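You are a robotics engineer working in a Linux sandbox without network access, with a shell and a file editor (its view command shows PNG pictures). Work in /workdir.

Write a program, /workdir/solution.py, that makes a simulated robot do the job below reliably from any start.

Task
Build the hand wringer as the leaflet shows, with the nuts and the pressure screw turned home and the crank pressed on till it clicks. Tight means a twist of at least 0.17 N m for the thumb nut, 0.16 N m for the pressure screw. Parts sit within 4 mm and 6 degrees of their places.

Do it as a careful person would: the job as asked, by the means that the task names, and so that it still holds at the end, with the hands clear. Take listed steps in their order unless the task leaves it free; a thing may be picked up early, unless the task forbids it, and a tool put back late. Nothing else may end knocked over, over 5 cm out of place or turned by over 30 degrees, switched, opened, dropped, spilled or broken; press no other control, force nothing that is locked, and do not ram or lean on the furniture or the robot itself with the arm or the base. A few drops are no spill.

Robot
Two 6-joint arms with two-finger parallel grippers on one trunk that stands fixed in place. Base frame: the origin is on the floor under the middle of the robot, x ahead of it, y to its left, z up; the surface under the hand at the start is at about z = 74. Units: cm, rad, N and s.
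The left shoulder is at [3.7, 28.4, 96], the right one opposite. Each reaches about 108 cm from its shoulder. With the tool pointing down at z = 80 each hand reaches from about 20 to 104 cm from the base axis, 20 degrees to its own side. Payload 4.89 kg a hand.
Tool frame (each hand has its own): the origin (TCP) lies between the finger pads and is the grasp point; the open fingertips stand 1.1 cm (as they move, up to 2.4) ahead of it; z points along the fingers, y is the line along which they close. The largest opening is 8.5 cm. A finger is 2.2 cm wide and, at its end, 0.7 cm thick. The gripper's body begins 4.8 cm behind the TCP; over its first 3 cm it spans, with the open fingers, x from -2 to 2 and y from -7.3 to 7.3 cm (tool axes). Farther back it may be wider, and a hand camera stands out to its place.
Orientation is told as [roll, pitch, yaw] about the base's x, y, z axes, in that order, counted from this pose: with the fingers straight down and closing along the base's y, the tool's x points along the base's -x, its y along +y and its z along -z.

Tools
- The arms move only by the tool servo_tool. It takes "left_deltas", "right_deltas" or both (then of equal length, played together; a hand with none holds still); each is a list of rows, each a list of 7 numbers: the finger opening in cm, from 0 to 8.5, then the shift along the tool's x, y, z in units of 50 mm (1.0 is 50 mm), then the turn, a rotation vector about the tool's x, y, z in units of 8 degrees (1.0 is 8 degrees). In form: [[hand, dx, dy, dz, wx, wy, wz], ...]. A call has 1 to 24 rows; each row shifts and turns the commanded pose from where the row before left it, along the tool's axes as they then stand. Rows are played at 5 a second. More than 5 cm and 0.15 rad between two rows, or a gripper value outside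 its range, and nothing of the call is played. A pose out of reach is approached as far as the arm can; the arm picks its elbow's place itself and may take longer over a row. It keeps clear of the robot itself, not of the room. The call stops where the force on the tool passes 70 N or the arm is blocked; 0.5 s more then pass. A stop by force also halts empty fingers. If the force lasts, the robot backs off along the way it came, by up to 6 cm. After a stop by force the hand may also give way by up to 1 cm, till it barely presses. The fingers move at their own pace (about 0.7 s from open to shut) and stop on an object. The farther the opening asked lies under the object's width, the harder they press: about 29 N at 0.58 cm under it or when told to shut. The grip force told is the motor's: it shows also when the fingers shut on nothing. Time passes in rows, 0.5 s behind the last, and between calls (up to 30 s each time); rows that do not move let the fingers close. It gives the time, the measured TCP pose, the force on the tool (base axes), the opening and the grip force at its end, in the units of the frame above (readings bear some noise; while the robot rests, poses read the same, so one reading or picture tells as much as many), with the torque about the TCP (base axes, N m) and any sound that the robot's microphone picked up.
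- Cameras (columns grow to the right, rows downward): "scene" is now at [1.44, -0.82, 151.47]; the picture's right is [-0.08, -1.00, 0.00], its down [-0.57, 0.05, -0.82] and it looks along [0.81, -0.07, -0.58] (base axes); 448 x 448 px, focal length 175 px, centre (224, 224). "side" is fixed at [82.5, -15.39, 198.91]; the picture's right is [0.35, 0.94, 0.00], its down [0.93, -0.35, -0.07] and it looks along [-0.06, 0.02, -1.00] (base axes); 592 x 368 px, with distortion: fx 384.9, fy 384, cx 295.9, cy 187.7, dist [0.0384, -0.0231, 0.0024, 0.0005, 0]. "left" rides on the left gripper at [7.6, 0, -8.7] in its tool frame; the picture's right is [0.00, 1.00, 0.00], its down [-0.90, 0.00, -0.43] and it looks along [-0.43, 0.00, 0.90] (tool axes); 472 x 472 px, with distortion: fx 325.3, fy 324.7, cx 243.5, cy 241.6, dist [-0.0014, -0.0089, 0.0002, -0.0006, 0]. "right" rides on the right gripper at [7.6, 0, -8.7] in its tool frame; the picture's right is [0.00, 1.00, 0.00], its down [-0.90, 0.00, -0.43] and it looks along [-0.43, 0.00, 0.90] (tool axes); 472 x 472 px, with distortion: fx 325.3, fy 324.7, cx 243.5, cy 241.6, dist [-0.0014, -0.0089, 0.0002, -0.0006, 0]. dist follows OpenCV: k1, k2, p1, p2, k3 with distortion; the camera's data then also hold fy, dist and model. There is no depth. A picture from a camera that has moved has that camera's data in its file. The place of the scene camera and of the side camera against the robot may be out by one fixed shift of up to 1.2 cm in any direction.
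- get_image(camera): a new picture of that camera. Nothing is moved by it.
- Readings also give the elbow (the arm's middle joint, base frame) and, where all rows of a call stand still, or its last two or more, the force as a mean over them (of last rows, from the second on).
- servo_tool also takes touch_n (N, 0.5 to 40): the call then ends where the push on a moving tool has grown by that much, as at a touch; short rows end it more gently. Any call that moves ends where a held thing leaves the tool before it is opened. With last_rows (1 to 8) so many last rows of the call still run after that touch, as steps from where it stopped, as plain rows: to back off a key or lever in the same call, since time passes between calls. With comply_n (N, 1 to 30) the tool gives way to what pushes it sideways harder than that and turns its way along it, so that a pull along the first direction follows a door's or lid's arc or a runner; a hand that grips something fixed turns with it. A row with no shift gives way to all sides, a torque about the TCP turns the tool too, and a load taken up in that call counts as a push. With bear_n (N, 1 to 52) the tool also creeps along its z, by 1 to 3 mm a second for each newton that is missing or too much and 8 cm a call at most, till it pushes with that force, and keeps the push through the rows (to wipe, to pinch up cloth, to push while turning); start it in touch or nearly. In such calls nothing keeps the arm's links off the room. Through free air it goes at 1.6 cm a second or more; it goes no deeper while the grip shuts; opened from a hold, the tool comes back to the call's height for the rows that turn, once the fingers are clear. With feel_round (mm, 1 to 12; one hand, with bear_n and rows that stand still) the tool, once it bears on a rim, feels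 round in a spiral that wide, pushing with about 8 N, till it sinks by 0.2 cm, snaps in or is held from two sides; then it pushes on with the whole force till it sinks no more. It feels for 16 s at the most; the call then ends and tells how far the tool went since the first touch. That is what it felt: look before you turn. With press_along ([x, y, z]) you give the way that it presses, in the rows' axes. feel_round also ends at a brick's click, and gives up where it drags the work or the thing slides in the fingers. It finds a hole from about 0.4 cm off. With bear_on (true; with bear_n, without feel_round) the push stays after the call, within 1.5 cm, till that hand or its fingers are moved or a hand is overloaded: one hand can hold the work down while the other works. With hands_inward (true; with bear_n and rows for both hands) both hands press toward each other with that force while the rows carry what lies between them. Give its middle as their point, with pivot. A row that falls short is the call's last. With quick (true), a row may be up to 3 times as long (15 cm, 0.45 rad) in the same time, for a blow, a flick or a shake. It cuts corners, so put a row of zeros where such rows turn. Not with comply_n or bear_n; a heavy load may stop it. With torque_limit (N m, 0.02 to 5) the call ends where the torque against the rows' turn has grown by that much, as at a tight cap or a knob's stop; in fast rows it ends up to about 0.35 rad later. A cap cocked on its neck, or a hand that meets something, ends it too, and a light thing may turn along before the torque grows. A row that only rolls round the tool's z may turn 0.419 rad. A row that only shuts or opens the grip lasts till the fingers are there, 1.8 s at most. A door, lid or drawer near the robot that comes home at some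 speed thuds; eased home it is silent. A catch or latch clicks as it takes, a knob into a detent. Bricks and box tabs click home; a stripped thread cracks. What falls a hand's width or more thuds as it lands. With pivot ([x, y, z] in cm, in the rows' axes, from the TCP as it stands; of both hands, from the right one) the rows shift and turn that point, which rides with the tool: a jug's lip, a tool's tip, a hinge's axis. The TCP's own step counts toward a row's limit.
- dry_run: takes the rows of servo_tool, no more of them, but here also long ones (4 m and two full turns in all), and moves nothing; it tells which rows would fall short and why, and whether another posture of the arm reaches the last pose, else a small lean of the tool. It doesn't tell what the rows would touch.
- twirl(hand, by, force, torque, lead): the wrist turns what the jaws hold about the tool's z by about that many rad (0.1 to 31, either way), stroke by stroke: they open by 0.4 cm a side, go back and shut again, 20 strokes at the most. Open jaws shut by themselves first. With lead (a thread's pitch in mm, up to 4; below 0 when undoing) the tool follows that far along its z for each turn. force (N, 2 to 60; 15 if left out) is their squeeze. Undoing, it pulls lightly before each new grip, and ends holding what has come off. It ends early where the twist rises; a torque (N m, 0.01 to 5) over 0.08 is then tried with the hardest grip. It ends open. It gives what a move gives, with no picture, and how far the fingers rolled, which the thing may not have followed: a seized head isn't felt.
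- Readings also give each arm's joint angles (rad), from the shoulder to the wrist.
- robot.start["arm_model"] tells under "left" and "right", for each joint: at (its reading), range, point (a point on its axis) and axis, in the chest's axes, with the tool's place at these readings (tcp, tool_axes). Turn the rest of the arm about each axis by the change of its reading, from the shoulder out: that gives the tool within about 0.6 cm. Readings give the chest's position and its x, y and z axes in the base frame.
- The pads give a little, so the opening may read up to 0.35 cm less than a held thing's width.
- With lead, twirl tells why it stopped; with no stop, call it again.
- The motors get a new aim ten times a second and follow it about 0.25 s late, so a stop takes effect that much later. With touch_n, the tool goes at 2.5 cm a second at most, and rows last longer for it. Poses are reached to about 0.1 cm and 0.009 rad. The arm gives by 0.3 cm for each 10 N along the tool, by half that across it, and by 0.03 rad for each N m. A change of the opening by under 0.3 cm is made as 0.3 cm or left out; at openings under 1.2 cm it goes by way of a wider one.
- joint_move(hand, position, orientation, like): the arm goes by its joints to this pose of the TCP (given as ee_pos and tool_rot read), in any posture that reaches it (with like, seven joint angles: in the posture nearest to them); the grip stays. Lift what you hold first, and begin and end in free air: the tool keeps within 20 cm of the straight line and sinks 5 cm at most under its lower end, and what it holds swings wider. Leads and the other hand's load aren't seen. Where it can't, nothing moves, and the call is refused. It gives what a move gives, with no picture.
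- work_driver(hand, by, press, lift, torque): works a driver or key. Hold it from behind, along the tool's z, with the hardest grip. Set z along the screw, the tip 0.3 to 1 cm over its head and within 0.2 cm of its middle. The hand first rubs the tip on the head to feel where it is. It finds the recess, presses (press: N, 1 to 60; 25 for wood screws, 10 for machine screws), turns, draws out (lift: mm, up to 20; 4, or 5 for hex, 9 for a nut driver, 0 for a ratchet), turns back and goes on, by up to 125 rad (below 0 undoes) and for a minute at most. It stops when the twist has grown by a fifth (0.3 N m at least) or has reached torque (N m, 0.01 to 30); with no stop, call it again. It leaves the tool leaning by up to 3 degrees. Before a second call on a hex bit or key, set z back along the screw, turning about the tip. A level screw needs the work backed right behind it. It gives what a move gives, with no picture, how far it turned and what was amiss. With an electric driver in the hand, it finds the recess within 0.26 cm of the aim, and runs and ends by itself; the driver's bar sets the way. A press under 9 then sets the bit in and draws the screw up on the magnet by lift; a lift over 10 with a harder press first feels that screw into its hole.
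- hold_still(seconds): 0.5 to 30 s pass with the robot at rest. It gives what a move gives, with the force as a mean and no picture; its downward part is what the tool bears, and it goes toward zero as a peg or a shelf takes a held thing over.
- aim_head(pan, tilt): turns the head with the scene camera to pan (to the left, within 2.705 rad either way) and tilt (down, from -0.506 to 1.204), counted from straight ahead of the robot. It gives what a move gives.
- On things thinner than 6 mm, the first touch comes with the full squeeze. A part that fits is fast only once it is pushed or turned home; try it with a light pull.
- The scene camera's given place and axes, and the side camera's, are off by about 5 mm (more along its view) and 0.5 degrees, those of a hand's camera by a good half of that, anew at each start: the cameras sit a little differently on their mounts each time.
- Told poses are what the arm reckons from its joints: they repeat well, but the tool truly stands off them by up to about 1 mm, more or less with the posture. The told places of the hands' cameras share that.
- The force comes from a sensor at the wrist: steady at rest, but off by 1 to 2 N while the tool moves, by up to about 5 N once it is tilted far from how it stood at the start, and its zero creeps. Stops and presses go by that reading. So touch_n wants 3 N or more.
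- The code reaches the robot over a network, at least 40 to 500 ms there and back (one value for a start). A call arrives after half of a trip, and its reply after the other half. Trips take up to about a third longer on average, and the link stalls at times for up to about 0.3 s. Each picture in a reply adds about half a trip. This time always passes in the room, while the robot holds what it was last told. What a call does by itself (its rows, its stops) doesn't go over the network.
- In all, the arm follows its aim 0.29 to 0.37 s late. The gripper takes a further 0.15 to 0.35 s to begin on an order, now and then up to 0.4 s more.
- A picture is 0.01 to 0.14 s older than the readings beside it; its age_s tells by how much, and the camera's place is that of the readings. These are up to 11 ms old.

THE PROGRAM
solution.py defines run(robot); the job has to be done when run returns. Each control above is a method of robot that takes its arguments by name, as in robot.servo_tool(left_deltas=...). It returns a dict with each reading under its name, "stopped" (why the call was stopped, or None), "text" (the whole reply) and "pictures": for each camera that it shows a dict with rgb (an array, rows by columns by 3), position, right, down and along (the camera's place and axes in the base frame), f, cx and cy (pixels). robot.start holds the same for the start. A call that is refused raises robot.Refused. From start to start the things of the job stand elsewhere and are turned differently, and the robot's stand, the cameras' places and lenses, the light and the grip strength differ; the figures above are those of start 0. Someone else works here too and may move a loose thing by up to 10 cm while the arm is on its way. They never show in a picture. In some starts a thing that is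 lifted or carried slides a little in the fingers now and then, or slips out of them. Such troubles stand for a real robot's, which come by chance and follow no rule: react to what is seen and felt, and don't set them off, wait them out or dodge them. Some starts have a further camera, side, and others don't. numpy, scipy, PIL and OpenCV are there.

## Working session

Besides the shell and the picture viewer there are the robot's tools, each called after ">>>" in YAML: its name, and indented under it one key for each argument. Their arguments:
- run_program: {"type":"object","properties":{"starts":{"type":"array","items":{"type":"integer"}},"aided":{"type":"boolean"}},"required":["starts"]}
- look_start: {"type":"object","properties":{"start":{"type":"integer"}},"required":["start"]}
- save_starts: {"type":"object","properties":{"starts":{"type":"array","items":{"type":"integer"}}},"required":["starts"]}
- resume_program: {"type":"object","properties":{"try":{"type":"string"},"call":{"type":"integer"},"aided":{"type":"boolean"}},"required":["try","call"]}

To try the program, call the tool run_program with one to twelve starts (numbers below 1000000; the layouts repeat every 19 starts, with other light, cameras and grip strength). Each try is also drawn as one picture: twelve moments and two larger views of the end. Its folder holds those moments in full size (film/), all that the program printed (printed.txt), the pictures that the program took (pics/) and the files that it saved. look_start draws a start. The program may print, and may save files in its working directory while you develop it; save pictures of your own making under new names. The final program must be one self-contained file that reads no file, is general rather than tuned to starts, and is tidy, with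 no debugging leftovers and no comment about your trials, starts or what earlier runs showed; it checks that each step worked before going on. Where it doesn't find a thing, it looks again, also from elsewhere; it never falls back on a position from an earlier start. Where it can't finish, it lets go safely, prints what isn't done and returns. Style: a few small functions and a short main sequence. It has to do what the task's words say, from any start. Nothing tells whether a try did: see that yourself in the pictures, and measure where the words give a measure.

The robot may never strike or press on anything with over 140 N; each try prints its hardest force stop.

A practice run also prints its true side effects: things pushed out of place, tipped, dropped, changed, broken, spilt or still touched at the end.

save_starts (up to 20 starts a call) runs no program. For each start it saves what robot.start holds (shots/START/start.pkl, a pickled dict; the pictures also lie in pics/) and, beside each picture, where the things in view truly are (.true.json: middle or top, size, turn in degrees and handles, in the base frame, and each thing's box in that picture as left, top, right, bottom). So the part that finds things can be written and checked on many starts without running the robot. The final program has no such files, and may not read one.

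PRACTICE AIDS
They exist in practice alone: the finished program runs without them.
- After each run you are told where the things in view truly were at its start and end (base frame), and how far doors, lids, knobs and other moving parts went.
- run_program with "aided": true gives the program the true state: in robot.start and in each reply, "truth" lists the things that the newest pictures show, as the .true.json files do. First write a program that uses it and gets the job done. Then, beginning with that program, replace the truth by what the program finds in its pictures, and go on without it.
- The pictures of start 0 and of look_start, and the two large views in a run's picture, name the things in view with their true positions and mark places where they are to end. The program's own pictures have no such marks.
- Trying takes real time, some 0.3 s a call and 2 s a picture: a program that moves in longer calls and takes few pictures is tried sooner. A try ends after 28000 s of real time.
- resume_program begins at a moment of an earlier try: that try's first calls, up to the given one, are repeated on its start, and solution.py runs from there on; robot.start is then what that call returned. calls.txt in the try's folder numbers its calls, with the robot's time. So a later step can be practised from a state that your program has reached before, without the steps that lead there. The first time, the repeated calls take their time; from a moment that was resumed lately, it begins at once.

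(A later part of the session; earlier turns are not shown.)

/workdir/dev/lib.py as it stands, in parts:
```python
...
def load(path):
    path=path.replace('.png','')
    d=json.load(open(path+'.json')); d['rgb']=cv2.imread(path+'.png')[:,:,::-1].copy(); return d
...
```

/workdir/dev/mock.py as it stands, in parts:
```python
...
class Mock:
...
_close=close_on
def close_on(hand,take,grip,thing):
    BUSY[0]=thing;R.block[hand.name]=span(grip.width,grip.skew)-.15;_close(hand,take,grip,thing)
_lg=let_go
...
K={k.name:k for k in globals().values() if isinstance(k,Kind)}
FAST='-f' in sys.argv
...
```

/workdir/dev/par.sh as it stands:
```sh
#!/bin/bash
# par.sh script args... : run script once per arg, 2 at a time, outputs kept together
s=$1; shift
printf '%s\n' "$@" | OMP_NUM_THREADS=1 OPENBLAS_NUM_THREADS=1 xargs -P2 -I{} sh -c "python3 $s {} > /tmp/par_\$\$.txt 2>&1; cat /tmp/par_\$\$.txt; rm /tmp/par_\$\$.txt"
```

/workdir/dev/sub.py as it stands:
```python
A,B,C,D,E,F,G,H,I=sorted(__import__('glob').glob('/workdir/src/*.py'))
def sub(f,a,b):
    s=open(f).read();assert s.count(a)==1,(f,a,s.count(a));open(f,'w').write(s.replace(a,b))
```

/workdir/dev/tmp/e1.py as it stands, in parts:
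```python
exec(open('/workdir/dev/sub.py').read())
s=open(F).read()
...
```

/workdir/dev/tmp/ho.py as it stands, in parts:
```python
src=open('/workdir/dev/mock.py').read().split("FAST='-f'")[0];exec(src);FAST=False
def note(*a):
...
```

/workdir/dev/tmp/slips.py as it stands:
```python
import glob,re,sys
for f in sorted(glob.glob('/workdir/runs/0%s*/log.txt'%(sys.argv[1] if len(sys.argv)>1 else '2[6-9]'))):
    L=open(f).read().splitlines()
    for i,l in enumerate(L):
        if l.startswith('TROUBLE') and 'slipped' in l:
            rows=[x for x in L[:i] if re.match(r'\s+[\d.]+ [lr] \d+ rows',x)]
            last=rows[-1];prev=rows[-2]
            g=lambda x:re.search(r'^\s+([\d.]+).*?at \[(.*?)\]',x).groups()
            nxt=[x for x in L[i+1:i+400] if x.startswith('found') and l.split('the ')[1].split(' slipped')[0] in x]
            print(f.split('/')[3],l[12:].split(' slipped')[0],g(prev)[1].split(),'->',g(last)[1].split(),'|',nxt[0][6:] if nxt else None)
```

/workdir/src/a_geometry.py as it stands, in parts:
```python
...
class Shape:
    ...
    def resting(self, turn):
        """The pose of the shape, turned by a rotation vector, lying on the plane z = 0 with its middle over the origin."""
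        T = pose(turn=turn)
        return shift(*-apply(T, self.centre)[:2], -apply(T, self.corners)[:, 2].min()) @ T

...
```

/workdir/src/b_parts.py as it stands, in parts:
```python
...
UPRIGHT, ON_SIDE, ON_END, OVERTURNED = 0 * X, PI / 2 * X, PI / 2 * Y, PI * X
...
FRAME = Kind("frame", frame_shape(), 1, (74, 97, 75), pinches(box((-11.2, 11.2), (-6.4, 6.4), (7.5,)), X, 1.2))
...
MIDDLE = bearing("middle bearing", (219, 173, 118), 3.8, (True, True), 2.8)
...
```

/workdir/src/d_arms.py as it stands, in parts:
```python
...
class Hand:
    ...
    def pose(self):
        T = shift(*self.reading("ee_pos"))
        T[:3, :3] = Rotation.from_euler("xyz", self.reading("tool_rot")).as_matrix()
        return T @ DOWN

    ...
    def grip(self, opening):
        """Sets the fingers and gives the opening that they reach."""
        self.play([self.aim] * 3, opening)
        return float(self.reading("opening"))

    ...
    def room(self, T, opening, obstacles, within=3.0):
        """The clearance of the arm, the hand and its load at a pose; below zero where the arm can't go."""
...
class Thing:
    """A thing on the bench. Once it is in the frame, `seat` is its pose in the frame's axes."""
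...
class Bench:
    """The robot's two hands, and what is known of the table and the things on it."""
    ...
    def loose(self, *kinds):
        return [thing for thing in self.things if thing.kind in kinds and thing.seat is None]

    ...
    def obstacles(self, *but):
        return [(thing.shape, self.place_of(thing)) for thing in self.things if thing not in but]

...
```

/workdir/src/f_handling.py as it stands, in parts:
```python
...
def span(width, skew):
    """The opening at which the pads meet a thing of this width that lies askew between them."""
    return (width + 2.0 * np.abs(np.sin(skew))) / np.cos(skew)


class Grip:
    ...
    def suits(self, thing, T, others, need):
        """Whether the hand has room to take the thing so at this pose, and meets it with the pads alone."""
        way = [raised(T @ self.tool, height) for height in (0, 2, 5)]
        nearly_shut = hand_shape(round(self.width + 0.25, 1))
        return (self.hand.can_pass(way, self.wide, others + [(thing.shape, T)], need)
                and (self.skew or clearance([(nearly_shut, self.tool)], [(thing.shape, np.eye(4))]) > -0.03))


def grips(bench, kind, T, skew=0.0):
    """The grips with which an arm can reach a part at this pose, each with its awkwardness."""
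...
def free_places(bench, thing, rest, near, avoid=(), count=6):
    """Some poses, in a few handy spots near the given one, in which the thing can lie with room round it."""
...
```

```bash
cd /workdir && cat src/g_frame.py src/h_steps.py src/i_main.py
```

```text
# ---------------------------------------------------------------- bringing the frame within easy reach

NUT_SEATS = [shift(11.2 * x, 2.45 * y, 20.4) for x, y in ((1, 1), (-1, -1), (-1, 1), (1, -1))]


def tipped_board(side, tilt):
    """The pose of a feed board on its pins while it is still tipped up about its outer edge."""
    return shift(0, 8.15 * side, 8.3) @ spin(X, -side * tilt) @ shift(y=-2.1 * side)


def handy(bench, F, fixtures, margin):
    """Whether the hands can do the steps that reach farthest with the frame at this pose."""
    places = [raised(seat, 5) for seat in NUT_SEATS] + [shift(z=27)]
    places += [shift(0, 2 * side, 4.5) @ tipped_board(side, 0.28) for side in (1, -1)]
    return clearance([(WORK_ROOM, F)], fixtures) > margin - 0.5 and all(
        any(Posture(hand.side, T).stretch < 78.7 - margin and hand.room(T, 5.0, fixtures) > 1 + margin
            for hand in bench.hands for T in (F @ place @ turn @ DOWN for turn in HALF_TURNS)) for place in places)


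def plan_move(bench):
    """The nearest handy pose of the frame, the room needed to get there, and the parts that lie in that room."""
    start, parts, best = bench.frame.pose, bench.loose(*PARTS), None
    fixtures = [(thing.shape, thing.pose) for thing in bench.loose(LEAFLET, CRADLE, STAND)]
    spare = [min(1.0, clearance([(FRAME.shape, start)], [fixture]) - 0.2) for fixture in fixtures]
    for move in sorted(itertools.product(np.arange(0, -26, -2), np.arange(-10, 11, 2)), key=np.linalg.norm):
        F, length = shift(*move) @ start, np.linalg.norm(move)
        if (best is None or length < best[0]) and handy(bench, F, fixtures, min(length, 1.2)):
            swept = [(FRAME.shape, T) for T in line(start, F, 1.5)]
            if all(clearance(swept, [fixture], 1.0) >= need for fixture, need in zip(fixtures, spare)):
                blocking = [part for part in parts if length and (clearance(swept, [(part.shape, part.pose)]) < 1.0
                                                                  or clearance(swept[-1:], [(part.shape, part.pose)]) < 2.0)]
                if best is None or length + 5 * len(blocking) < best[0]:
                    best = length + 5 * len(blocking), F, swept + [(WORK_ROOM, F)], blocking
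    if best is None:
        raise Trouble("there is no place on the table where the frame is within reach")
    return best[1:]


def frame_grips(bench, F):
    """For each hand a grip on one of the frame's two nearest brackets that also serves at the pose F."""
    start, found = bench.frame.pose, {}
    nearest = sorted(FRAME.pinches, key=lambda pinch: apply(start, pinch[0])[0])[:2]
    built = [(FRAME.shape, np.eye(4))] + [(thing.shape, thing.seat) for thing in bench.things if thing.seat is not None]
    others = [(thing.shape, thing.pose) for thing in bench.loose(LEAFLET, CRADLE, STAND, *PARTS)]
    for hand, pinch in zip(bench.hands, sorted(nearest, key=lambda pinch: -apply(start, pinch[0])[1])):
        options = [Grip(hand, start, pinch, flip, lean) for flip in (1, -1) for lean in LEANS]
        options = [grip for grip in options if all(
            hand.can_pass([raised(T @ grip.tool, height) for height in (0, 2, 5)], grip.wide,
                          others + [(shape, T @ seat) for shape, seat in built], 0.2)
            for T in (start, F))]
        found[hand] = sorted(options, key=lambda grip: abs(grip.lean) + sum(strain(hand, T @ grip.tool) for T in (start, F)))
    for pair in itertools.product(*found.values()):
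        bodies = [[(hand_shape(grip.wide), start @ grip.tool)] for grip in pair]
        if clearance(*bodies) > 2 and all(grip.hand.room(start @ grip.tool, grip.wide, body) > 1
                                          for grip, body in zip(pair, bodies[::-1])):
            return pair
    raise Trouble("the two hands can't get hold of the frame")


def wheel_frame(bench, F):
    """Lifts the frame's near side a little with both hands, draws it to the pose F and lets it down."""
    frame, pair = bench.frame, frame_grips(bench, F)
    for grip in pair:
        grip.hand.travel(raised(frame.pose @ grip.tool, 5), grip.wide, alone=grip is pair[0])
    takes = [sight_frame(bench, grip.hand.look()) @ grip.tool for grip in pair]
    try:
        for grip, take in zip(pair, takes):
            close_on(grip.hand, take, grip, frame)
        near = (pair[0].pinch[0] + pair[1].pinch[0]) * (0.5, 0.5, 0)
        edge = -np.sign(near) * (13.0, 6.5, 0)
        tipped = pose(edge, unit(np.cross(near, Z)) * 0.8 / np.linalg.norm(near - edge)) @ shift(*-edge)
        stops = [frame.pose, frame.pose @ tipped, F @ tipped, F]
        holds = {grip.hand: inv(frame.pose) @ grip.hand.aim for grip in pair}
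        for A, B in zip(stops, stops[1:]):
            if bench.play({hand: [T @ hold for T in line(A, B, 0.4)] for hand, hold in holds.items()}):
                raise Trouble("the frame met something on its way", frame)
            frame.pose = B
    finally:
        for grip in pair:
            grip.hand.grip(grip.wide)
        bench.play({hand: [raised(hand.aim, height) for height in (1, 2, 3, 4, 5)] for hand in bench.hands})


def place_frame(bench):
    """Sees to it that the frame stands where the hands can do all steps, moving parts out of its way first."""
    for _ in range(len(PARTS)):
        F, room, blocking = plan_move(bench)
        note("frame plan", fmt(bench.frame.pose), "->", fmt(F), [t.kind.name for t in blocking])  # dev
        if gap(F, bench.frame.pose)[0] < 1:
            return
        for part in blocking:
            if not move_aside(bench, part, None, part.pose[:2, 3], room):
                raise Trouble(f"no hand can get the {part.kind.name} out of the frame's way", part)
        wheel_frame(bench, F)
        find_frame(bench)
    raise Trouble("the frame doesn't stay where it is put")


# ---------------------------------------------------------------- the steps of the leaflet

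SLOT_MOUTH, SCREW_START, NUT_START = 18.58, 20.2, 21.0
SCREW_PITCH, TIGHT = 0.4, 0.25
SEATED = 0.1, 0.1, 0.25, 0.02, 0.02, 0.02
STANDING = 0.15, 0.15, 0.25, 0.05, 0.05, 0.2


def line_up(bench, hand, seat, back):
    """Holds the part off its seat by a shift, looks at both, and gives the tool's pose that seats it."""
    hand.travel(shift(*back) @ bench.frame.pose @ seat @ inv(hand.hold))
    view = hand.look()
    if not sight_held(hand, view):
        raise Trouble(f"the {hand.held.kind.name} sits askew in the fingers")
    return sight_frame(bench, view) @ seat @ inv(hand.hold)


def bring(bench, kind, seats, entry, slack=0.3, hover=1.5 * Z, **limits):
    """Fetches a part and lowers it onto one of the seats. Gives the hand, which still holds it, and that seat."""
    goals = [bench.frame.pose @ seat @ turn for seat in seats for turn in kind.alike]
    back = inv(bench.frame.pose)
    hand, goal = fetch(bench, kind, Aim(goals, entry * Z, **limits))
    for aside, force in (0, 10), (0, 20), (0.2, 10), (-0.2, 10), (0.35, 20), (-0.35, 20):
        target = line_up(bench, hand, back @ goal, entry * Z + hover)
        target = shift(*aside * unit(np.cross(target[:3, 1], Z))) @ target
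        hand.move(raised(target, entry), 1.0)
        hand.move(raised(target, 0.6), 0.3, touch_n=4) or hand.move(raised(target, -0.3), 0.12, touch_n=4)
        left = short_of(hand, target, -Z)
        if left > slack:
            left = press(hand, target, -Z, force, lambda left, *_: left < slack / 2)
            hand.move(hand.pose)
        note("brought", kind.name, aside, round(left, 2))  # dev
        if left < slack:
            return hand, back @ goal
        hand.move(raised(target, entry), 1.0)
    raise Trouble(f"the {kind.name} doesn't go in")


def confirm(bench, hand, thing):
    """Looks whether a part sits on its seat, in doubt from two more sides. If not, it counts as loose again."""
    views = [hand.look()]
    truth(bench, thing)  # dev
    for _ in range(2):
        views = views or close_views(bench, bench.place_of(thing)[:3, 3])
        sight_frame(bench, *views)
        fit = sight(bench, thing, views, SEATED)
        if fit.score > 0.25 and np.linalg.norm(fit.step[:3]) < 0.45 and np.linalg.norm(fit.step[3:5]) < 0.09:
            return
        views = None
    thing.pose, thing.seat = fit.pose, None
    raise Trouble(f"the {thing.kind.name} doesn't sit right", thing)


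def fit_part(bench, kind, seat, entry):
    if not bench.part_at(kind, seat):
        hand, seat = bring(bench, kind, [seat], entry, offset=4)
        let_go(hand, (entry + 1) * Z, seat)
        confirm(bench, hand, bench.part_at(kind, seat))


def start_bearing(bench, kind, seat):
    """Sets a bearing into its slot, as far as it slides freely while the hand has room."""
    hand, mouth = bring(bench, kind, [raised(seat, SLOT_MOUTH - seat[2, 3])], 2.2, 0.35)
    others, fingers, top = bench.obstacles(hand.held), hand_shape(hand.width + 0.8), hand.pose[2, 3]
    way = list(itertools.takewhile(lambda T: clearance([(fingers, T)], others) > 0.05,
                                   line(hand.aim, raised(hand.aim, seat[2, 3] - SLOT_MOUTH), 0.2)))
    if way and not bench.reply["stopped"]:
        hand.play(way, touch_n=4)
    sunk = top - hand.pose[2, 3]
    note("bearing sank", round(sunk, 2), len(way))  # dev
    let_go(hand, (sunk + 3) * Z, raised(mouth, -sunk))


def poke(point, yaw, lean, opening):
    """The pose of a leaning tool whose lowest fingertip edge is at the point."""
    return pose(point, yaw * Z) @ spin(Y, lean) @ DOWN @ shift(1.1 * np.sign(lean), 0, -fingertip(opening))


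def push_bearing(bench, thing, seat):
    """Pushes a bearing down its slot with the fingertips, one finger on either side of a post."""
    opening, floor = 2.35, thing.shape.high[2] - 0.6 * (thing.kind is not TOP)
    drop, others, options = thing.seat[2, 3] - seat[2, 3], bench.obstacles(thing), []
    above = max(drop + 1.5, 22.5 - seat[2, 3] - floor)
    for hand, yaw, lean in itertools.product(bench.hands, (PI / 2, -PI / 2), (1.0, -1.0, 1.12, -1.12)):
        tool = seat @ poke((0, -0.2 * np.sign(yaw * lean), floor), yaw, lean, opening)
        way = [raised(bench.frame.pose @ tool, height) for height in np.linspace(0, above, 8)]
        if hand.can_pass(way, opening, others, 0.0):
            cost = abs(lean) + strain(hand, way[0]) + strain(hand, way[-1]) + 0.01 * gap(hand.aim, way[-1])[0]
            options.append((cost, hand, tool))
    if not options:
        raise Trouble(f"no hand can get at the {thing.kind.name}")
    _, hand, tool = min(options, key=lambda option: option[0])
    note("poke", hand.name, fmt(tool), len(options))  # dev
    hand.travel(raised(bench.frame.pose @ tool, above), opening)
    target = sight_frame(bench, hand.look()) @ tool
    hand.move(raised(target, drop + 0.6), 0.5, touch_n=5)
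    left = press(hand, target, -Z, 60, bottomed)
    thing.seat = raised(seat, left * (left > 0.4))
    hand.move(raised(hand.pose, 2), 1.0)
    sight(bench, thing, [hand.look()], SEATED)  # dev
    truth(bench, thing)  # dev
    hand.move(raised(target, above), 1.5)
    if abs(left) > 0.4:
        raise Trouble(f"the {thing.kind.name} doesn't come to rest where it should")


def fit_bearing(bench, kind, seat):
    if not bench.part_at(kind, seat):
        start_bearing(bench, kind, seat)
    push_bearing(bench, bench.part_at(kind, seat), seat)


def twirl_nut(bench, hand, by):
    """Turns the nut between the fingers by up to that angle. Gives how far it went, and whether it got tight."""
    axis, rolled = hand.aim, 0.0
    while rolled < abs(by) - 1:
        bench.reply = bench.robot.twirl(hand=hand.name, by=float(np.sign(by) * min(31, abs(by) - rolled)),
                                        lead=float(np.sign(by)), torque=TIGHT)
        more, stopped = abs(bench.reply["fingers rolled"]), bench.reply["stopped"]
        hand.aim, hand.opening, rolled = hand.pose, float(hand.reading("opening")), rolled + more
        note("twirl", stopped, round(rolled, 1), bench.reply["time_s"], (hand.pose[:3, 3] - axis[:3, 3]).round(2), bench.reply.get("heard"))  # dev
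        if stopped or more < 0.5:
            return rolled, "twist" in str(stopped)
        hand.move(pose((*axis[:2, 3], hand.aim[2, 3]), (yaw_of(hand.aim) - yaw_of(axis)) * Z) @ pose(turn=turn_of(axis)))
    return rolled, False


def fit_nut(bench, seat):
    if bench.part_at(NUT, seat):
        return
    hand, start = bring(bench, NUT, [raised(seat, NUT_START - seat[2, 3])], 2.2, 0.35, tilt=0.1)
    nut, hand.held = hand.held, None
    rolled, tight = twirl_nut(bench, hand, 70)
    if not tight or rolled < 25:
        twirl_nut(bench, hand, -rolled - 2)
        hand.held = nut
        hand.gripped = hand.grip(NUT.pinches[0][2] - 1.0)
        hand.move(raised(hand.aim, 3), 0.5)
        raise Trouble("the thumb nut didn't run home")
    nut.seat = raised(start, seat[2, 3] - NUT_START)
    hand.move(raised(hand.aim, 3), 1.0)
    confirm(bench, hand, nut)


def over_bar(bench, hand, screw):
    """The tool's pose that takes the standing screw by the ends of its bar, with the wrist rolled well back."""
    T = bench.place_of(screw) @ pose(5.21 * Z, PI / 2 * Z) @ DOWN @ shift(z=0.6 - fingertip(5.2))
    roll = Posture(hand.side, T).roll
    return T @ spin(Z, wrap(roll + 0.35, PI) - 0.35 - roll)


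def wind(hand, angle, step, **options):
    """Rolls the tool clockwise by the angle and follows the screw's thread."""
    angles = np.linspace(0, angle, 2 + int(angle / step))[1:]
    return hand.play([hand.aim @ pose(SCREW_PITCH * a / (2 * PI) * Z, a * Z) for a in angles] + [], **options)


def screw_stroke(bench, hand, screw, slowly):
    """Gives the screw up to half a turn. Tells whether it is tight."""
    take = over_bar(bench, hand, screw)
    back = Posture(hand.side, take).roll - Posture(hand.side, hand.aim).roll
    hand.play(line(hand.aim, hand.aim @ spin(Z, back / 2), swing=0.4) + line(hand.aim @ spin(Z, back / 2), hand.aim @ spin(Z, back), swing=0.4))
    hand.move(take, 0.5, touch_n=6)
    idle, first, tight = hand.reading("torque")[2], Posture(hand.side, hand.aim).roll, False
    if abs(hand.grip(4.0) - 5.2) > 0.4:
        hand.grip(6.6)
        raise Trouble("the fingers missed the bar of the pressure screw")
    if wind(hand, 1.3 - first, 0.05 if slowly else 0.13, torque_limit=0.1):
        for _ in range(15):
            wind(hand, 0.025, 0.01)
            tight = hand.reading("torque")[2] - idle > TIGHT
            if tight:
                break
    turned = Posture(hand.side, hand.pose).roll - first
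    screw.seat = screw.seat @ pose(-SCREW_PITCH * turned / (2 * PI) * Z, -turned * Z)
    hand.grip(6.5)
    return tight


def fit_screw(bench, seat):
    """Stands the pressure screw in the bridge's hole and turns it home by its bar."""
    if not bench.part_at(SCREW, seat):
        hand, start = bring(bench, SCREW, [raised(seat, SCREW_START - seat[2, 3])], 2.0, 0.15)
        let_go(hand, -4 * hand.aim[:3, 2], raised(start, -0.25))
    screw = bench.part_at(SCREW, seat)
    hand = min(bench.hands, key=lambda hand: strain(hand, raised(over_bar(bench, hand, screw), 3)))
    hand.travel(raised(over_bar(bench, hand, screw), 3), 6.6)
    view = hand.look()
    sight_frame(bench, view)
    fit = sight(bench, screw, [view], STANDING)
    if fit.score < 0.2:
        screw.pose, screw.seat = bench.place_of(screw), None
        raise Trouble("the pressure screw doesn't stand in its hole", screw)
    screw.seat = pose(screw.seat[:3, 3], yaw_of(inv(bench.frame.pose) @ fit.pose) * Z)
    tight = any(screw_stroke(bench, hand, screw, screw.seat[2, 3] < seat[2, 3] + 0.6) for _ in range(14))
    hand.move(raised(hand.aim, 3), 1.0)
    note("screw", tight, fmt(screw.seat))  # dev
    screw.seat[2, 3] = seat[2, 3]
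    if not tight:
        raise Trouble("the pressure screw doesn't get tight")
    confirm(bench, hand, screw)


def fit_board(bench, side):
    """Hooks a feed board over its pins, tipped so that the hand clears the rollers, and lets it down."""
    seat = shift(0, 6.2 * side, 8.25)
    if not bench.part_at(BOARD, seat):
        hand, _ = bring(bench, BOARD, [tipped_board(side, tilt) for tilt in (0.24, 0.28, 0.32)], 1.8, 0.35,
                        hover=2 * side * bench.frame.pose[:3, 1] + 1.2 * Z, offset=4)
        let_go(hand, -4 * hand.aim[:3, 2], seat)
        confirm(bench, hand, bench.part_at(BOARD, seat))


def press_crank(bench, hand, seat):
    """Pushes the held crank onto the shaft. Tells whether it clicked."""
    out = bench.frame.pose[:3, 0]
    for aside in np.array([(0, 0), (0, 0), (0.2, 0), (-0.2, 0), (0, 0.2), (0, -0.2)]):
        target = line_up(bench, hand, shift(0, *aside) @ seat, 3 * out)
        hand.move(shift(*2.4 * out) @ target, 1.0)
        hand.move(shift(*0.6 * out) @ target, 0.15, touch_n=4)
        if press(hand, target, -out, 14, lambda left, *_: left < 1.0) < 1.0:
            press(hand, target, -out, 50, lambda *_: "snap" in str(bench.reply.get("heard")))
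        clicked = "snap" in str(bench.reply.get("heard"))
        hand.move(hand.pose)
        if clicked:
            return True
        hand.move(shift(*3 * out) @ target, 0.4, touch_n=15)
    return False


def fit_crank(bench, seat):
    if not bench.part_at(CRANK, seat):
        F = bench.frame.pose
        hand, goal = fetch(bench, CRANK, Aim([F @ seat @ turn for turn in CRANK.alike], 3 * F[:3, 0], offset=1))
        if not press_crank(bench, hand, inv(F) @ goal):
            raise Trouble("the crank doesn't click onto the shaft")
        note("crank released at", fmt(inv(bench.frame.pose) @ hand.held.pose))  # dev
        let_go(hand, -5 * hand.aim[:3, 2], seat)


def hang_crank(bench):
    """Takes the crank's handle between the fingers for a moment, so that it comes to hang straight down."""
    crank = next(thing for thing in bench.things if thing.kind is CRANK)
    T, obstacles = bench.place_of(crank), bench.obstacles()
    options = [Grip(hand, T, CRANK_HANDLE, flip, lean) for hand in bench.hands for flip in (1, -1) for lean in LEANS]
    options = [grip for grip in options if grip.hand.can_pass([raised(T @ grip.tool, h) for h in (0, 4, 8)], 7, obstacles, 0.3)]
    if not options:
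        raise Trouble("no hand can get at the crank's handle")
    grip = min(options, key=lambda grip: abs(grip.lean) + strain(grip.hand, T @ grip.tool))
    hand, grip.wide = grip.hand, 7.0
    hand.travel(raised(T @ grip.tool, 8), grip.wide)
    view = hand.look()
    Fit2 = Fit([(view, crank.shape)], T, T, (0.1, 0.1, 0.1, 0.15, 0.02, 0.02), bench.obstacles(crank)); note("crank hangs", Fit2.step.round(2), Fit2.score)  # dev
    close_on(hand, sight_frame(bench, view) @ crank.seat @ grip.tool, grip, crank)
    hand.grip(4.0)
    hand.move(raised(hand.aim, 8), 1.5)
    Fit2 = Fit([(hand.look(), crank.shape)], T, T, (0.1, 0.1, 0.1, 0.15, 0.02, 0.02), bench.obstacles(crank)); note("crank hangs", Fit2.step.round(2), Fit2.score)  # dev


# ---------------------------------------------------------------- the job

def get_ready(bench):
    """Lifts the hands clear of the table, parks them and calibrates their cameras."""
    for hand in bench.hands:
        hand.move(hand.within_reach(raised(hand.aim, max(0, bench.table + 38 - hand.aim[2, 3]))))
        hand.park()
        if not hand.calibrate():
            raise Trouble(f"the {hand.name} camera doesn't make out its fingers")


def clear_hands(bench):
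    for hand in bench.hands:
        hand.aim = hand.pose
        if hand.held:
            empty_hand(bench, hand)
    for hand in sorted(bench.hands, key=lambda hand: abs(hand.aim[1, 3])):
        hand.park()


STEPS = [
    ("checking the cameras", get_ready),
    ("finding the parts", survey),
    ("finding the frame's front", find_front),
    ("drip pan", fit_part, PAN, shift(z=1.55), 3.0),
    *[("bronze bearing", fit_bearing, BRONZE, shift(x, 0, 7.0)) for x in (11.2, -11.2)],
    ("drive roller", fit_part, DRIVE_ROLLER, shift(z=8.8), 12.5),
    *[("middle bearing", fit_bearing, MIDDLE, shift(x, 0, 8.85)) for x in (11.2, -11.2)],
    ("top roller", fit_part, TOP_ROLLER, shift(z=12.65), 9.0),
    *[("top bearing", fit_bearing, TOP, shift(x, 0, 12.7)) for x in (11.2, -11.2)],
    ("leaf spring", fit_part, SPRING, shift(z=14.45), 7.5),
    ("thrust cup", fit_part, CUP, shift(z=17.05), 1.5),
    ("bridge", fit_part, BRIDGE, shift(z=19.2), 3.3),
    ("setting the frame within reach", place_frame),
    *[("thumb nut", fit_nut, seat) for seat in NUT_SEATS],
    ("pressure screw", fit_screw, shift(z=18.43)),
    *[("feed board", fit_board, side) for side in (1, -1)],
    ("crank", fit_crank, shift(15.35, 0, 8.8)),
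    ("hanging the crank straight", hang_crank),
]


def run(robot):
    bench, done = Bench(robot), 0
    try:
        for _, step, *arguments in STEPS:
            insist(bench, step, *arguments)
            done += 1
            save(bench, done)  # dev
        print("The wringer is built.")
    except Trouble:
        print("Not done: " + ", ".join(name for name, *_ in STEPS[done:]) + ".")
    with contextlib.suppress(Trouble):
        insist(bench, clear_hands)
```

```bash
cd /workdir && python3 - <<'E'
exec(open('/workdir/dev/sub.py').read())
p='/workdir/dev/mock.py';s=open(p).read()
s=s.replace("def close_on(hand,take,grip,thing):\n    BUSY[0]=thing;R.block[hand.name]=span(grip.width,grip.skew)-.15;_close(hand,take,grip,thing)","def close_on(hand,take,grip,thing,way=-Z):\n    BUSY[0]=thing;R.block[hand.name]=span(grip.width,grip.skew)-.15;_close(hand,take,grip,thing,way)")
open(p,'w').write(s)
E
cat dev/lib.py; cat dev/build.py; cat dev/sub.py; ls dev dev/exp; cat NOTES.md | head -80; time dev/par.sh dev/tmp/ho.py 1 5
```

```text
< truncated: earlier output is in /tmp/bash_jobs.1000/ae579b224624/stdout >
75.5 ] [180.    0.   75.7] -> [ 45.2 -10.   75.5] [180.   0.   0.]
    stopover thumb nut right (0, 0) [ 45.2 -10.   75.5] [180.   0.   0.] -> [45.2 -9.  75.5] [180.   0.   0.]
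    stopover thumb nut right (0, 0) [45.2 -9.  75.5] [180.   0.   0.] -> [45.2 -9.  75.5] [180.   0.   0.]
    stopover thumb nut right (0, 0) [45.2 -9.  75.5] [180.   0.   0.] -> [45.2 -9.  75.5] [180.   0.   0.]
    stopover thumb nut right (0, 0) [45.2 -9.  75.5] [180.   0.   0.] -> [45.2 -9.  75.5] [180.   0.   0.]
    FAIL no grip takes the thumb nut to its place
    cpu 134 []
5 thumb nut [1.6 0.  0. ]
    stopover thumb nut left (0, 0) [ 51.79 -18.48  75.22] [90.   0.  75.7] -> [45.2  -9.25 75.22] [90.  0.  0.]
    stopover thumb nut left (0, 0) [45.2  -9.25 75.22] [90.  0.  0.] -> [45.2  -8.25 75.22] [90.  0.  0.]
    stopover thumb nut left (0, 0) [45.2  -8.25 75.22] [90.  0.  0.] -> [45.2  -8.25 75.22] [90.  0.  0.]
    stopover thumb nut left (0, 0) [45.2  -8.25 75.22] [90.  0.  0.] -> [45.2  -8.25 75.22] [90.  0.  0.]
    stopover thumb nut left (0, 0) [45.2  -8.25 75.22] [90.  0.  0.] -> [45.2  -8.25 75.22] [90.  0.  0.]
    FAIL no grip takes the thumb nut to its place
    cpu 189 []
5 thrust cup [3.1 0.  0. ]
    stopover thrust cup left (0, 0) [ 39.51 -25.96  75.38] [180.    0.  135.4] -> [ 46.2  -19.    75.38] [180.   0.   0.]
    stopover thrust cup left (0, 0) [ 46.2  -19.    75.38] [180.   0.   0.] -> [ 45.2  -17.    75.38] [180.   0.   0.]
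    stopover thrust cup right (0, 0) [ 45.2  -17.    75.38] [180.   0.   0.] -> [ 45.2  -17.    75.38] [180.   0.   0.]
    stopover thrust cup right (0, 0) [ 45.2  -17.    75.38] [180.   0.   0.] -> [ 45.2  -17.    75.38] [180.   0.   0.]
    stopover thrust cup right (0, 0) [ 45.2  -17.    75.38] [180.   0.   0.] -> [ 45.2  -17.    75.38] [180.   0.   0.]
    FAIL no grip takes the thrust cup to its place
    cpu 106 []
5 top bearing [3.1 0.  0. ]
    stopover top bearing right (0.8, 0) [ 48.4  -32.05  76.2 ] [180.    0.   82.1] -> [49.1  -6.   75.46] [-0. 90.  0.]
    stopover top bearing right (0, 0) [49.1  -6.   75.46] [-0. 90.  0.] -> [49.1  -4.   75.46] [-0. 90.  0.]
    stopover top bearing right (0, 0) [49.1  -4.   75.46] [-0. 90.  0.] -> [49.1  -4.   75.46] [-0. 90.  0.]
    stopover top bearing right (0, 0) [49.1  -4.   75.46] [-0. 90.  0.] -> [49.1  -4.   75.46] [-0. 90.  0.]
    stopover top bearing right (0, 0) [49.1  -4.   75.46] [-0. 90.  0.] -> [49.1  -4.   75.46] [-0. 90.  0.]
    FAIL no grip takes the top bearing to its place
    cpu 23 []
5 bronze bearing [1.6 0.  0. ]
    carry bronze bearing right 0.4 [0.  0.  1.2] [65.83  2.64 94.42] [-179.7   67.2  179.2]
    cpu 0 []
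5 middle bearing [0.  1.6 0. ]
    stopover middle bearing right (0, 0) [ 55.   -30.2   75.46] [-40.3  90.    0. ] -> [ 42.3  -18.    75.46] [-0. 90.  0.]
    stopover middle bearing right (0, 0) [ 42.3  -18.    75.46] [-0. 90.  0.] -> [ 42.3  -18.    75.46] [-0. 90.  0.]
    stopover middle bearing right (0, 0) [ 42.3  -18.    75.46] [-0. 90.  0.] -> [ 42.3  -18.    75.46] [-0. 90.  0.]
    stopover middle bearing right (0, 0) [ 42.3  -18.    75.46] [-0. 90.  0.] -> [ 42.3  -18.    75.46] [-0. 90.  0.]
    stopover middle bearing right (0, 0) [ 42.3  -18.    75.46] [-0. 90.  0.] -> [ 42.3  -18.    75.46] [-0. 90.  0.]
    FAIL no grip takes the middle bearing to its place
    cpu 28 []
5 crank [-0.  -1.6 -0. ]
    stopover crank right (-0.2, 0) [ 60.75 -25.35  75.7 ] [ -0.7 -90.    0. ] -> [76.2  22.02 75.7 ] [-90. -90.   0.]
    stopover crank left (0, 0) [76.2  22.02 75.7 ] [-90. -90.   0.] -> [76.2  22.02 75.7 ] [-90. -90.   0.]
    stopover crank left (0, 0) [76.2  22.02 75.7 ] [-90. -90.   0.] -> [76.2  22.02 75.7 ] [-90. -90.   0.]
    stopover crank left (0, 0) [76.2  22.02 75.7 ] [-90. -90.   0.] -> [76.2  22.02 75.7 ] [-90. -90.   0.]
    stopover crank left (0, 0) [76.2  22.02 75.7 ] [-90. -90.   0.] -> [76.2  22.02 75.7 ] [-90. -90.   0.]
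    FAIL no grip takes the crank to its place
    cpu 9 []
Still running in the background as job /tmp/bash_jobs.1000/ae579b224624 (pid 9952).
```

```bash
cd /workdir && cut -c1-200 /tmp/bash_jobs.1000/ae579b224624/stdout | grep -n -v 'stopover' | sed -n 1,200p | cut -c1-180
```

```text
1:"loads src/*.py into this namespace + dev helpers"
2:import glob,json,sys,pickle,time,os
3:sys.path.insert(0,'/workdir/dev')
4:for _f in sorted(glob.glob('/workdir/src/*.py')): exec(compile(open(_f).read(),_f,'exec'))
5:from mont import mont
6:def load(path):
7:    path=path.replace('.png','')
8:    d=json.load(open(path+'.json')); d['rgb']=cv2.imread(path+'.png')[:,:,::-1].copy(); return d
9:def told(p):
10:    T=shift(*p['position']);T[:3,:3]=Rotation.from_matrix(np.array([p[k] for k in ('right','down','along')]).T).as_matrix();return T
11:def draw(view,items,s=4,pad=14,others=(),size=600,crop=True):
12:    "items: [(shape,T)]"
13:    uvs=[view.project(apply(T,sh.points[[k for k in view.edges(sh,T,others) if sh.length[k]>0]])).reshape(-1,2) for sh,T in items]
14:    uv=np.vstack(uvs) if uvs else np.zeros((0,2))
15:    H,W=view.rgb.shape[:2]
16:    lo,hi=(np.maximum(uv.min(0)-pad,0).astype(int),np.minimum(uv.max(0)+pad,(W-1,H-1)).astype(int)) if crop and len(uv) else (np.zeros(2,int),np.array((W,H)))
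17:    s=min(s,size/max(hi-lo))
18:    im=cv2.resize(view.rgb[lo[1]:hi[1],lo[0]:hi[0],::-1].astype(np.uint8),None,fx=s,fy=s,interpolation=cv2.INTER_CUBIC)
19:    for uv,c in zip(uvs,[(255,0,255),(255,255,0),(0,0,255),(0,255,0),(255,0,0)]*9):
20:        for p in (uv-lo+.5)*s-.5: cv2.circle(im,tuple(np.round(p*8).astype(int)),5,c,-1,cv2.LINE_AA,3)
21:    return cv2.rotate(im,cv2.ROTATE_180)
22:def at(x,y,z,deg): return pose((x,y,z),(0,0,np.radians(deg)))
23:def fmt(T): return '%s %s'%(T[:3,3].round(2),np.degrees(Rotation.from_matrix(T[:3,:3]).as_euler('xyz')).round(1))
24:LOG=None
25:def note(*a):
26:    global LOG
27:    if LOG is None: LOG=open('log.txt' if 'runs' in os.getcwd() else os.devnull,'a')
28:    print(*a,file=LOG,flush=True)
29:def log(hand,n,options):
30:    r=hand.bench.reply;e=hand.pose[:3,3]-hand.aim[:3,3]
31:    note('  %6.1f %s %d rows %s at %s err %s F %s T %s open %.2f/%.2f grip %.0f %s %s'%(r['time_s'],hand.name[0],n,options or '',hand.pose[:3,3].round(2),e.round(2),hand.reading
32:       {k:v for k,v in r.items() if k not in ('text','pictures','truth','stopped','time_s','arm_model') and not k.startswith(('left_','right_','chest','head','left j','right j')
33:VIEWS=[0]
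34:def log_view(hand,view):
35:    VIEWS[0]+=1;view.number=VIEWS[0]
36:    os.makedirs('views',exist_ok=True)
37:    pickle.dump(dict(rgb=view.rgb.astype(np.uint8),f=view.focal[0],fy=view.focal[1],cx=view.middle[0],cy=view.middle[1],dist=view.dist,pose=view.pose,tool=view.tool,opening=view
38:    note('  view',view.number,hand.name,'tool-vs-reading',(inv(hand.pose)@view.tool)[:3,3].round(3),turn_of(inv(hand.pose)@view.tool).round(4))
39:def load_view(path,bench=None):
40:    d=pickle.load(open(path,'rb'));v=View(d,d['pose'],[(hand_shape(round(d['opening'],1),False),d['tool'])]);v.tool,v.opening,v.hand,v.number=d['tool'],d['opening'],d['hand'],in
41:    if bench: v.hand=bench.hands[d['hand']=='right']
42:    return v
43:def show(name,view,items,**kw):
44:    os.makedirs('over',exist_ok=True);cv2.imwrite('over/%03d_%s.jpg'%(view.number,name),draw(view,items,**kw))
45:def ortho(view,T,xs,ys,ppc=60,grid=True):
46:    "rectify plane z=0 of T; grid every cm"
47:    x=np.arange(xs[0],xs[1],1/ppc);y=np.arange(ys[1],ys[0],-1/ppc)
48:    P=np.stack([*np.meshgrid(x,y),np.zeros((len(y),len(x)))],-1)
49:    im=cv2.remap(view.rgb,view.project(apply(T,P)).astype(np.float32),None,cv2.INTER_CUBIC).clip(0,255).astype(np.uint8)[:,:,::-1].copy()
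50:    if grid:
51:        for a in np.arange(np.ceil(xs[0]*2)/2,xs[1],.5):
52:            for b in np.arange(np.ceil(ys[0]*2)/2,ys[1],.5):
53:                cv2.circle(im,(int(round((a-xs[0])*ppc)),int(round((ys[1]-b)*ppc))),2 if a%1==0 and b%1==0 else 1,(0,0,255) if a==0 or b==0 else (255,255,0),-1)
54:    return im
55:
56:def truth(bench,thing=None):
57:    "dev: true place of a seated thing in the true frame's axes"
58:    if 'truth' not in bench.robot.start: return
59:    seen=bench.reply.get('truth') or []
60:    note('TRUTH',[(o['name'],o['centre'],o['yaw'],o['tilt']) for o in seen if thing is None or o['name'] in (thing.kind.name,'wringer frame')])
61:def save(bench,tag):
62:    d=dict(things=[(t.kind.name,t.pose,t.seat) for t in bench.things],mounts=[h.mount for h in bench.hands],told=[h.told_mount for h in bench.hands],gains=[h.gain for h in bench
63:           hands=[(h.aim,h.opening) for h in bench.hands],time=bench.reply['time_s'],views=VIEWS[0])
64:    if 'runs' in os.getcwd(): pickle.dump(d,open('state_%s.pk'%tag,'wb'))
65:    note('=== saved',tag,'time',bench.reply['time_s'])
66:def restore(robot,path):
67:    d=pickle.load(open(path,'rb'));K={k.name:k for k in globals().values() if isinstance(k,Kind)}
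68:    robot.start.setdefault('pictures',{})
69:    for h in ('left','right'):
70:        if h not in robot.start['pictures']: robot.start['pictures'][h]=robot.get_image(camera=h)['pictures'][h]
71:    b=Bench(robot)
72:    for n,T,s in d['things']:
73:        b.things.append(Thing(K[n],T));b.things[-1].seat=s
74:    b.frame=b.loose(FRAME)[0];b.rim=d['rim']
75:    for h,g in zip(b.hands,d.get('gains',(1,1))): h.gain=g
76:    for h,m,t,(aim,o) in zip(b.hands,d['mounts'],d['told'],d['hands']):
77:        h.mount,h.told_mount,h.opening=m,t,o
78:    return b
79:"build.py final | dev [first last [state]]"
80:import sys,glob,re
81:if sys.argv[1]=='final':
82:    text=''.join(open(f).read() for f in sorted(glob.glob('/workdir/src/*.py')))
83:    text=''.join(l for l in text.splitlines(True) if not l.rstrip().endswith('# dev'))
84:    open('/workdir/solution.py','w').write(text);compile(text,'solution.py','exec');print(len(text.splitlines()),'lines')
85:else:
86:    # self-contained snapshot, so that src may be edited while it runs
87:    text=''.join(open(f).read() for f in sorted(glob.glob('/workdir/src/*.py')))
88:    lib=open('/workdir/dev/lib.py').read()
89:    lib=''.join(l for l in lib.splitlines(True) if not l.startswith('for _f in'))
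90:    extra=open(sys.argv.pop(2)).read() if sys.argv[1]=='exp' else ''
91:    first,last=(int(a) for a in (sys.argv[2:4] or (0,99)))
92:    state=sys.argv[4] if len(sys.argv)>4 else None
93:    text+='\n'+lib+f'''
94:def run(robot):
95:    import traceback
96:    bench={'restore(robot,%r)'%state if state else 'Bench(robot)'}
97:    done={first}
98:    try:
99:        for _,step,*arguments in STEPS[{first}:{last}]:
100:            note('=====',done,_,'cpu',round(time.process_time()))
101:            insist(bench,step,*arguments);done+=1;save(bench,done)
102:        if {last}>50: insist(bench,clear_hands)
103:    except Trouble: print('NOT DONE',STEPS[done][0])
104:    except Exception: traceback.print_exc(file=sys.stdout);note(traceback.format_exc())
105:    print('steps',done,'time',bench.reply['time_s'],'cpu',round(time.process_time()))
106:'''
107:    text+=extra
108:    open('/workdir/solution.py','w').write(text);compile(text,'solution.py','exec')
109:A,B,C,D,E,F,G,H,I=sorted(__import__('glob').glob('/workdir/src/*.py'))
110:def sub(f,a,b):
111:    s=open(f).read();assert s.count(a)==1,(f,a,s.count(a));open(f,'w').write(s.replace(a,b))
112:dev:
113:__pycache__
114:bot.py
115:build.py
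116:cam.py
117:chk.py
118:exp
119:geom_models.py
120:geomfit.py
121:lg.sh
122:lib.py
123:mock.py
124:mont.py
125:par.sh
126:rect.py
127:sub.py
128:t1.py
129:t2.py
130:t3.py
131:t4.py
132:t5.py
133:t6.py
134:t7.py
135:t8.py
136:tmp
137:
138:dev/exp:
139:common.py
140:dry.py
141:probe_hand.py
142:wheel.py
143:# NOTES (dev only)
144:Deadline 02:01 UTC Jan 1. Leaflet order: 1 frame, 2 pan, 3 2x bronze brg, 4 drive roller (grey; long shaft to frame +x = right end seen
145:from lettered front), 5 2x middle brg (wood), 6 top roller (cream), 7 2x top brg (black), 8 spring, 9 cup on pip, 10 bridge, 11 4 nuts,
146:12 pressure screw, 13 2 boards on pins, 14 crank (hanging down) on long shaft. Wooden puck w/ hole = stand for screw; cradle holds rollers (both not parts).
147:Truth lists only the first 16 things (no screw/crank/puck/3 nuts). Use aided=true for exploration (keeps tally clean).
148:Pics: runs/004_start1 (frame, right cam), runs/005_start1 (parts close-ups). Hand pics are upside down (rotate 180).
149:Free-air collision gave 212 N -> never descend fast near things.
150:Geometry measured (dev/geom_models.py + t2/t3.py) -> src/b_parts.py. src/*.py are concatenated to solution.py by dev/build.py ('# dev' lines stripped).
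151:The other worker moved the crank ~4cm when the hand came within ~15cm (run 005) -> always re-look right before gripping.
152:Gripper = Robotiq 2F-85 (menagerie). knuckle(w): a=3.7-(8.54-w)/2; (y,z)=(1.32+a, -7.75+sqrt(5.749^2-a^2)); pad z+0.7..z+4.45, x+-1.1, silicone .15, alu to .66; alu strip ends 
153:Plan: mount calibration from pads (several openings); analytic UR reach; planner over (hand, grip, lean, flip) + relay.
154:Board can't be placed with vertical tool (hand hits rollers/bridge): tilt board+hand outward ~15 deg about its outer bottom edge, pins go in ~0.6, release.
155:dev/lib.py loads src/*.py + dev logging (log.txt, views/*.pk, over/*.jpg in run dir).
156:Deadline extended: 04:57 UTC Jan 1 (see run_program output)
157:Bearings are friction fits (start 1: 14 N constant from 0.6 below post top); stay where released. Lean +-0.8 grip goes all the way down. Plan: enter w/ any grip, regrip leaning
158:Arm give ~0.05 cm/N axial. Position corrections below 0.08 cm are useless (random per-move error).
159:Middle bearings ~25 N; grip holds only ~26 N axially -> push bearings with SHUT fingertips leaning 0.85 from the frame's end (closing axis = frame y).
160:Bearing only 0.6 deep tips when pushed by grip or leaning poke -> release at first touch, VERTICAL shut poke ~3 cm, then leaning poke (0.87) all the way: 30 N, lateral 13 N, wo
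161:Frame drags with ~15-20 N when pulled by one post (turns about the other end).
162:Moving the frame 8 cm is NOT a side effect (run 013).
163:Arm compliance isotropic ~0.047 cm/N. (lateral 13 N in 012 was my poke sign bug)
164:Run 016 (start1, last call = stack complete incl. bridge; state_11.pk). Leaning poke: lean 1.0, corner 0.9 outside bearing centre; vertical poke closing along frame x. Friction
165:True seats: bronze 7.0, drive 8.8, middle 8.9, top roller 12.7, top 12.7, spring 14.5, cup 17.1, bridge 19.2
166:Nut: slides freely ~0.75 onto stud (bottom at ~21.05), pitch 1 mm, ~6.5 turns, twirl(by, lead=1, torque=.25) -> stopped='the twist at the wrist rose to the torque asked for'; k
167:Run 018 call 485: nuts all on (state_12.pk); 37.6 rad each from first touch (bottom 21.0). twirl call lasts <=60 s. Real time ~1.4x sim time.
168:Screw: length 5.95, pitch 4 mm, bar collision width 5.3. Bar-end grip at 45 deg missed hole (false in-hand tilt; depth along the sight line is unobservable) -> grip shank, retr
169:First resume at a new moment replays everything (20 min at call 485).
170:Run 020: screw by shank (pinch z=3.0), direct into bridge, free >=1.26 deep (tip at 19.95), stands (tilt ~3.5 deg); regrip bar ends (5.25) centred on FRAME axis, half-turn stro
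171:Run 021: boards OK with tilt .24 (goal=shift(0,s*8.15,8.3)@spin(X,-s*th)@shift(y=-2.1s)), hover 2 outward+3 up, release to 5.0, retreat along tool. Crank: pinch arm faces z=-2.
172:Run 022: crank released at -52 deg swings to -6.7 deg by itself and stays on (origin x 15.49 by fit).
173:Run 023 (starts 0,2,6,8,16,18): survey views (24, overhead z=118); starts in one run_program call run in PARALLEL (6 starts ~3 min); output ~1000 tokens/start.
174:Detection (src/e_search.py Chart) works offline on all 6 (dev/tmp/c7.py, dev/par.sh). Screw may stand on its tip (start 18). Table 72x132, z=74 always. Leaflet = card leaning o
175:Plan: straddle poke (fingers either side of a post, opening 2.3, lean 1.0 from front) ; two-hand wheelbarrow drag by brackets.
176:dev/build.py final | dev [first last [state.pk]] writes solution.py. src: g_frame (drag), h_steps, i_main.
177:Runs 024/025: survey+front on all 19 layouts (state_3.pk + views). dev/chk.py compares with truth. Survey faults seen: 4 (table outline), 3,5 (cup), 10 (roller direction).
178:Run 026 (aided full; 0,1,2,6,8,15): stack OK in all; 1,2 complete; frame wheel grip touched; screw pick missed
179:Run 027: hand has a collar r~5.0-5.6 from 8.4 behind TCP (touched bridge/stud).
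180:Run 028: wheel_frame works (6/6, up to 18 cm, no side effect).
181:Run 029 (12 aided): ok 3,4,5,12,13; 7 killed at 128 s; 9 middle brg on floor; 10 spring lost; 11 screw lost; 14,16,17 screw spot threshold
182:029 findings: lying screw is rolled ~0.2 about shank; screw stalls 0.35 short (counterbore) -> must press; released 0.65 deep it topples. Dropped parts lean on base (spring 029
183:/workdir/src/f_handling.py:285: UserWarning: Gimbal lock detected. Setting third angle to zero since it is not possible to uniquely determine all angles.
184:  elif not move_aside(bench, thing, aim, near):
185:5 leaf spring [2.6 0.  0. ]
186:    handover leaf spring right (array([3.4, 0. , 2. ]), array([0., 1., 0.]), 2.6) -0.6 (array([0., 0., 2.]), array([0., 1., 0.]), 2.6) 0 [56. 20. 96.] [ 57.4 -37.  162.4]
187:    carry leaf spring left 0 [0. 0. 2.] [67.46 -8.6  92.08] [1.798e+02 1.000e-01 8.900e+01]
188:    cpu 17 []
189:5 leaf spring [1.6 0.  0. ]
190:    handover leaf spring right (array([1.6 , 0.  , 2.36]), array([0., 0., 1.]), 0.48) -0.6 (array([-1.7,  0. ,  2. ]), array([0., 1., 0.]), 2.6) 0 [56. 20. 96.] [  44.9  -32.3 
191:    carry leaf spring left 0 [0. 0. 2.] [67.46 -8.6  92.08] [1.798e+02 1.000e-01 8.900e+01]
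192:    cpu 8 []
193:5 drip pan [3.1 0.  0. ]
194:    handover drip pan left (array([2.  , 0.  , 1.65]), array([0., 1., 0.]), 5.55) -0.6 (array([0.  , 0.  , 1.65]), array([0., 1., 0.]), 5.55) 0 [56. 20. 96.] [ 34.5 -79.1  -3.5
195:    carry drip pan right 0 [0.   0.   1.65] [67.5  -8.62 78.44] [-1.798e+02 -1.000e-01 -9.100e+01]
196:    cpu 5 []
197:5 bridge [3.1 0.  0. ]
198:    handover bridge right (array([0. , 0. , 1.1]), array([0., 1., 0.]), 3.6) -0.2 (array([3.2, 0. , 1. ]), array([0., 1., 0.]), 2.8) 0 [56. 20. 96.] [-90.6  -8.  -36.7]
199:    carry bridge left 0 [0.  0.  1.1] [67.45 -8.59 95.84] [1.798e+02 1.000e-01 8.900e+01]
200:    cpu 13 []
```

```bash
cd /workdir && kill -- -$(cat /tmp/bash_jobs.1000/ae579b224624/pid); cat > dev/tmp/ho2.py <<'E'
src=open('/workdir/dev/mock.py').read().split("FAST='-f'")[0];exec(src);FAST=False
s=5
R=Mock();B=Bench(R);th,B.rim=pickle.load(open('/workdir/dev/tmp/lay_%d.pk'%s,'rb'))[:2]
B.things=[Thing(K[n],T) for n,T in th];B.frame=B.loose(FRAME)[0]
t=B.loose(MIDDLE)[0]
t.pose=pose((42.3,-18,74))@t.shape.resting(ON_END)
others=B.obstacles(t)
places=list(free_places(B,t,MIDDLE.rests[0],(55,-10)))
print(len(places))
for c,g in grips(B,MIDDLE,t.pose):
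    put=places[0]@g.tool
    if abs(g.lean)>.5: print(g.hand.name,g.lean,round(c,2),g.suits(t,t.pose,others,.05),round(g.hand.room(t.pose@g.tool,g.wide,others),2),'tilt',np.arccos(-put[2,2]).round(2),[round(g.hand.room(p@g.tool,g.width+.6,others),1) for p in places[:8]])
E
python3 dev/tmp/ho2.py; python3 dev/tmp/slips.py '02' | head -40
```

```text
12
left 0.6 2.25 True 1.21 tilt 0.97 [-9.0, np.float64(-4.9), -9.0, np.float64(-3.4), -9.0, np.float64(-4.9), -9.0, np.float64(-3.7)]
left -0.6 2.28 True 0.85 tilt 2.17 [np.float64(-97.3), -9.0, -9.0, -9.0, -9.0, -9.0, -9.0, -9.0]
left 0.8 2.44 False -2.62 tilt 0.77 [np.float64(1.2), np.float64(-4.7), -9.0, np.float64(-1.6), -9.0, np.float64(-3.1), -9.0, np.float64(-5.6)]
left -0.8 2.48 True 0.61 tilt 2.37 [-9.0, -9.0, -9.0, -9.0, -9.0, -9.0, -9.0, -9.0]
left 1.0 3.36 False -5.26 tilt 0.57 [np.float64(1.6), np.float64(-1.1), -9.0, np.float64(-0.5), -9.0, np.float64(-3.7), -9.0, np.float64(-2.4)]
left 1.17 4.5 False -5.22 tilt 0.4 [np.float64(1.8), np.float64(0.1), -9.0, np.float64(-0.1), -9.0, -9.0, -9.0, np.float64(-1.9)]
left 0.6 3.45 True 0.85 tilt 2.17 [np.float64(-97.3), -9.0, -9.0, -9.0, -9.0, -9.0, -9.0, -9.0]
left -0.6 4.12 True 0.71 tilt 0.97 [-9.0, np.float64(-4.9), -9.0, np.float64(-2.6), -9.0, np.float64(-4.9), -9.0, np.float64(-3.7)]
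left 0.8 3.7 True 0.61 tilt 2.37 [-9.0, -9.0, -9.0, -9.0, -9.0, -9.0, -9.0, -9.0]
left -0.8 4.54 False -2.62 tilt 0.77 [np.float64(1.2), np.float64(-4.7), -9.0, np.float64(-1.6), -9.0, np.float64(-3.1), -9.0, np.float64(-5.6)]
left -1.0 5.71 False -5.26 tilt 0.57 [np.float64(1.6), np.float64(-0.8), -9.0, np.float64(-0.5), -9.0, np.float64(-3.7), -9.0, np.float64(-2.4)]
left -1.17 7.09 False -13.15 tilt 0.4 [np.float64(1.8), np.float64(0.9), -9.0, np.float64(-0.1), -9.0, -9.0, -9.0, np.float64(-1.9)]
right 0.6 2.21 True 1.21 tilt 0.97 [-9.0, -9.0, np.float64(-3.4), np.float64(-3.4), np.float64(-3.4), np.float64(-4.7), np.float64(-3.4), np.float64(-3.6)]
right -0.6 2.22 True 0.85 tilt 2.17 [np.float64(-106.0), -9.0, np.float64(-74.3), np.float64(-74.3), -9.0, -9.0, np.float64(-74.3), np.float64(-74.3)]
right 0.8 2.4 False -2.62 tilt 0.77 [-9.0, -9.0, np.float64(0.6), np.float64(-1.6), np.float64(2.2), np.float64(-3.5), np.float64(1.6), np.float64(-5.6)]
right 1.0 2.6 False -5.26 tilt 0.57 [np.float64(1.6), -9.0, np.float64(1.1), np.float64(-0.5), np.float64(2.2), np.float64(-3.8), np.float64(1.6), np.float64(-2.4)]
right 1.17 2.77 False -5.6 tilt 0.4 [np.float64(1.8), -9.0, np.float64(1.4), np.float64(-0.1), np.float64(2.2), np.float64(-2.1), np.float64(1.9), np.float64(1.1)]
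right 0.6 4.67 True 0.85 tilt 2.17 [np.float64(-106.0), np.float64(-74.3), np.float64(-74.3), np.float64(-74.3), -9.0, -9.0, np.float64(-74.3), np.float64(-74.3)]
```

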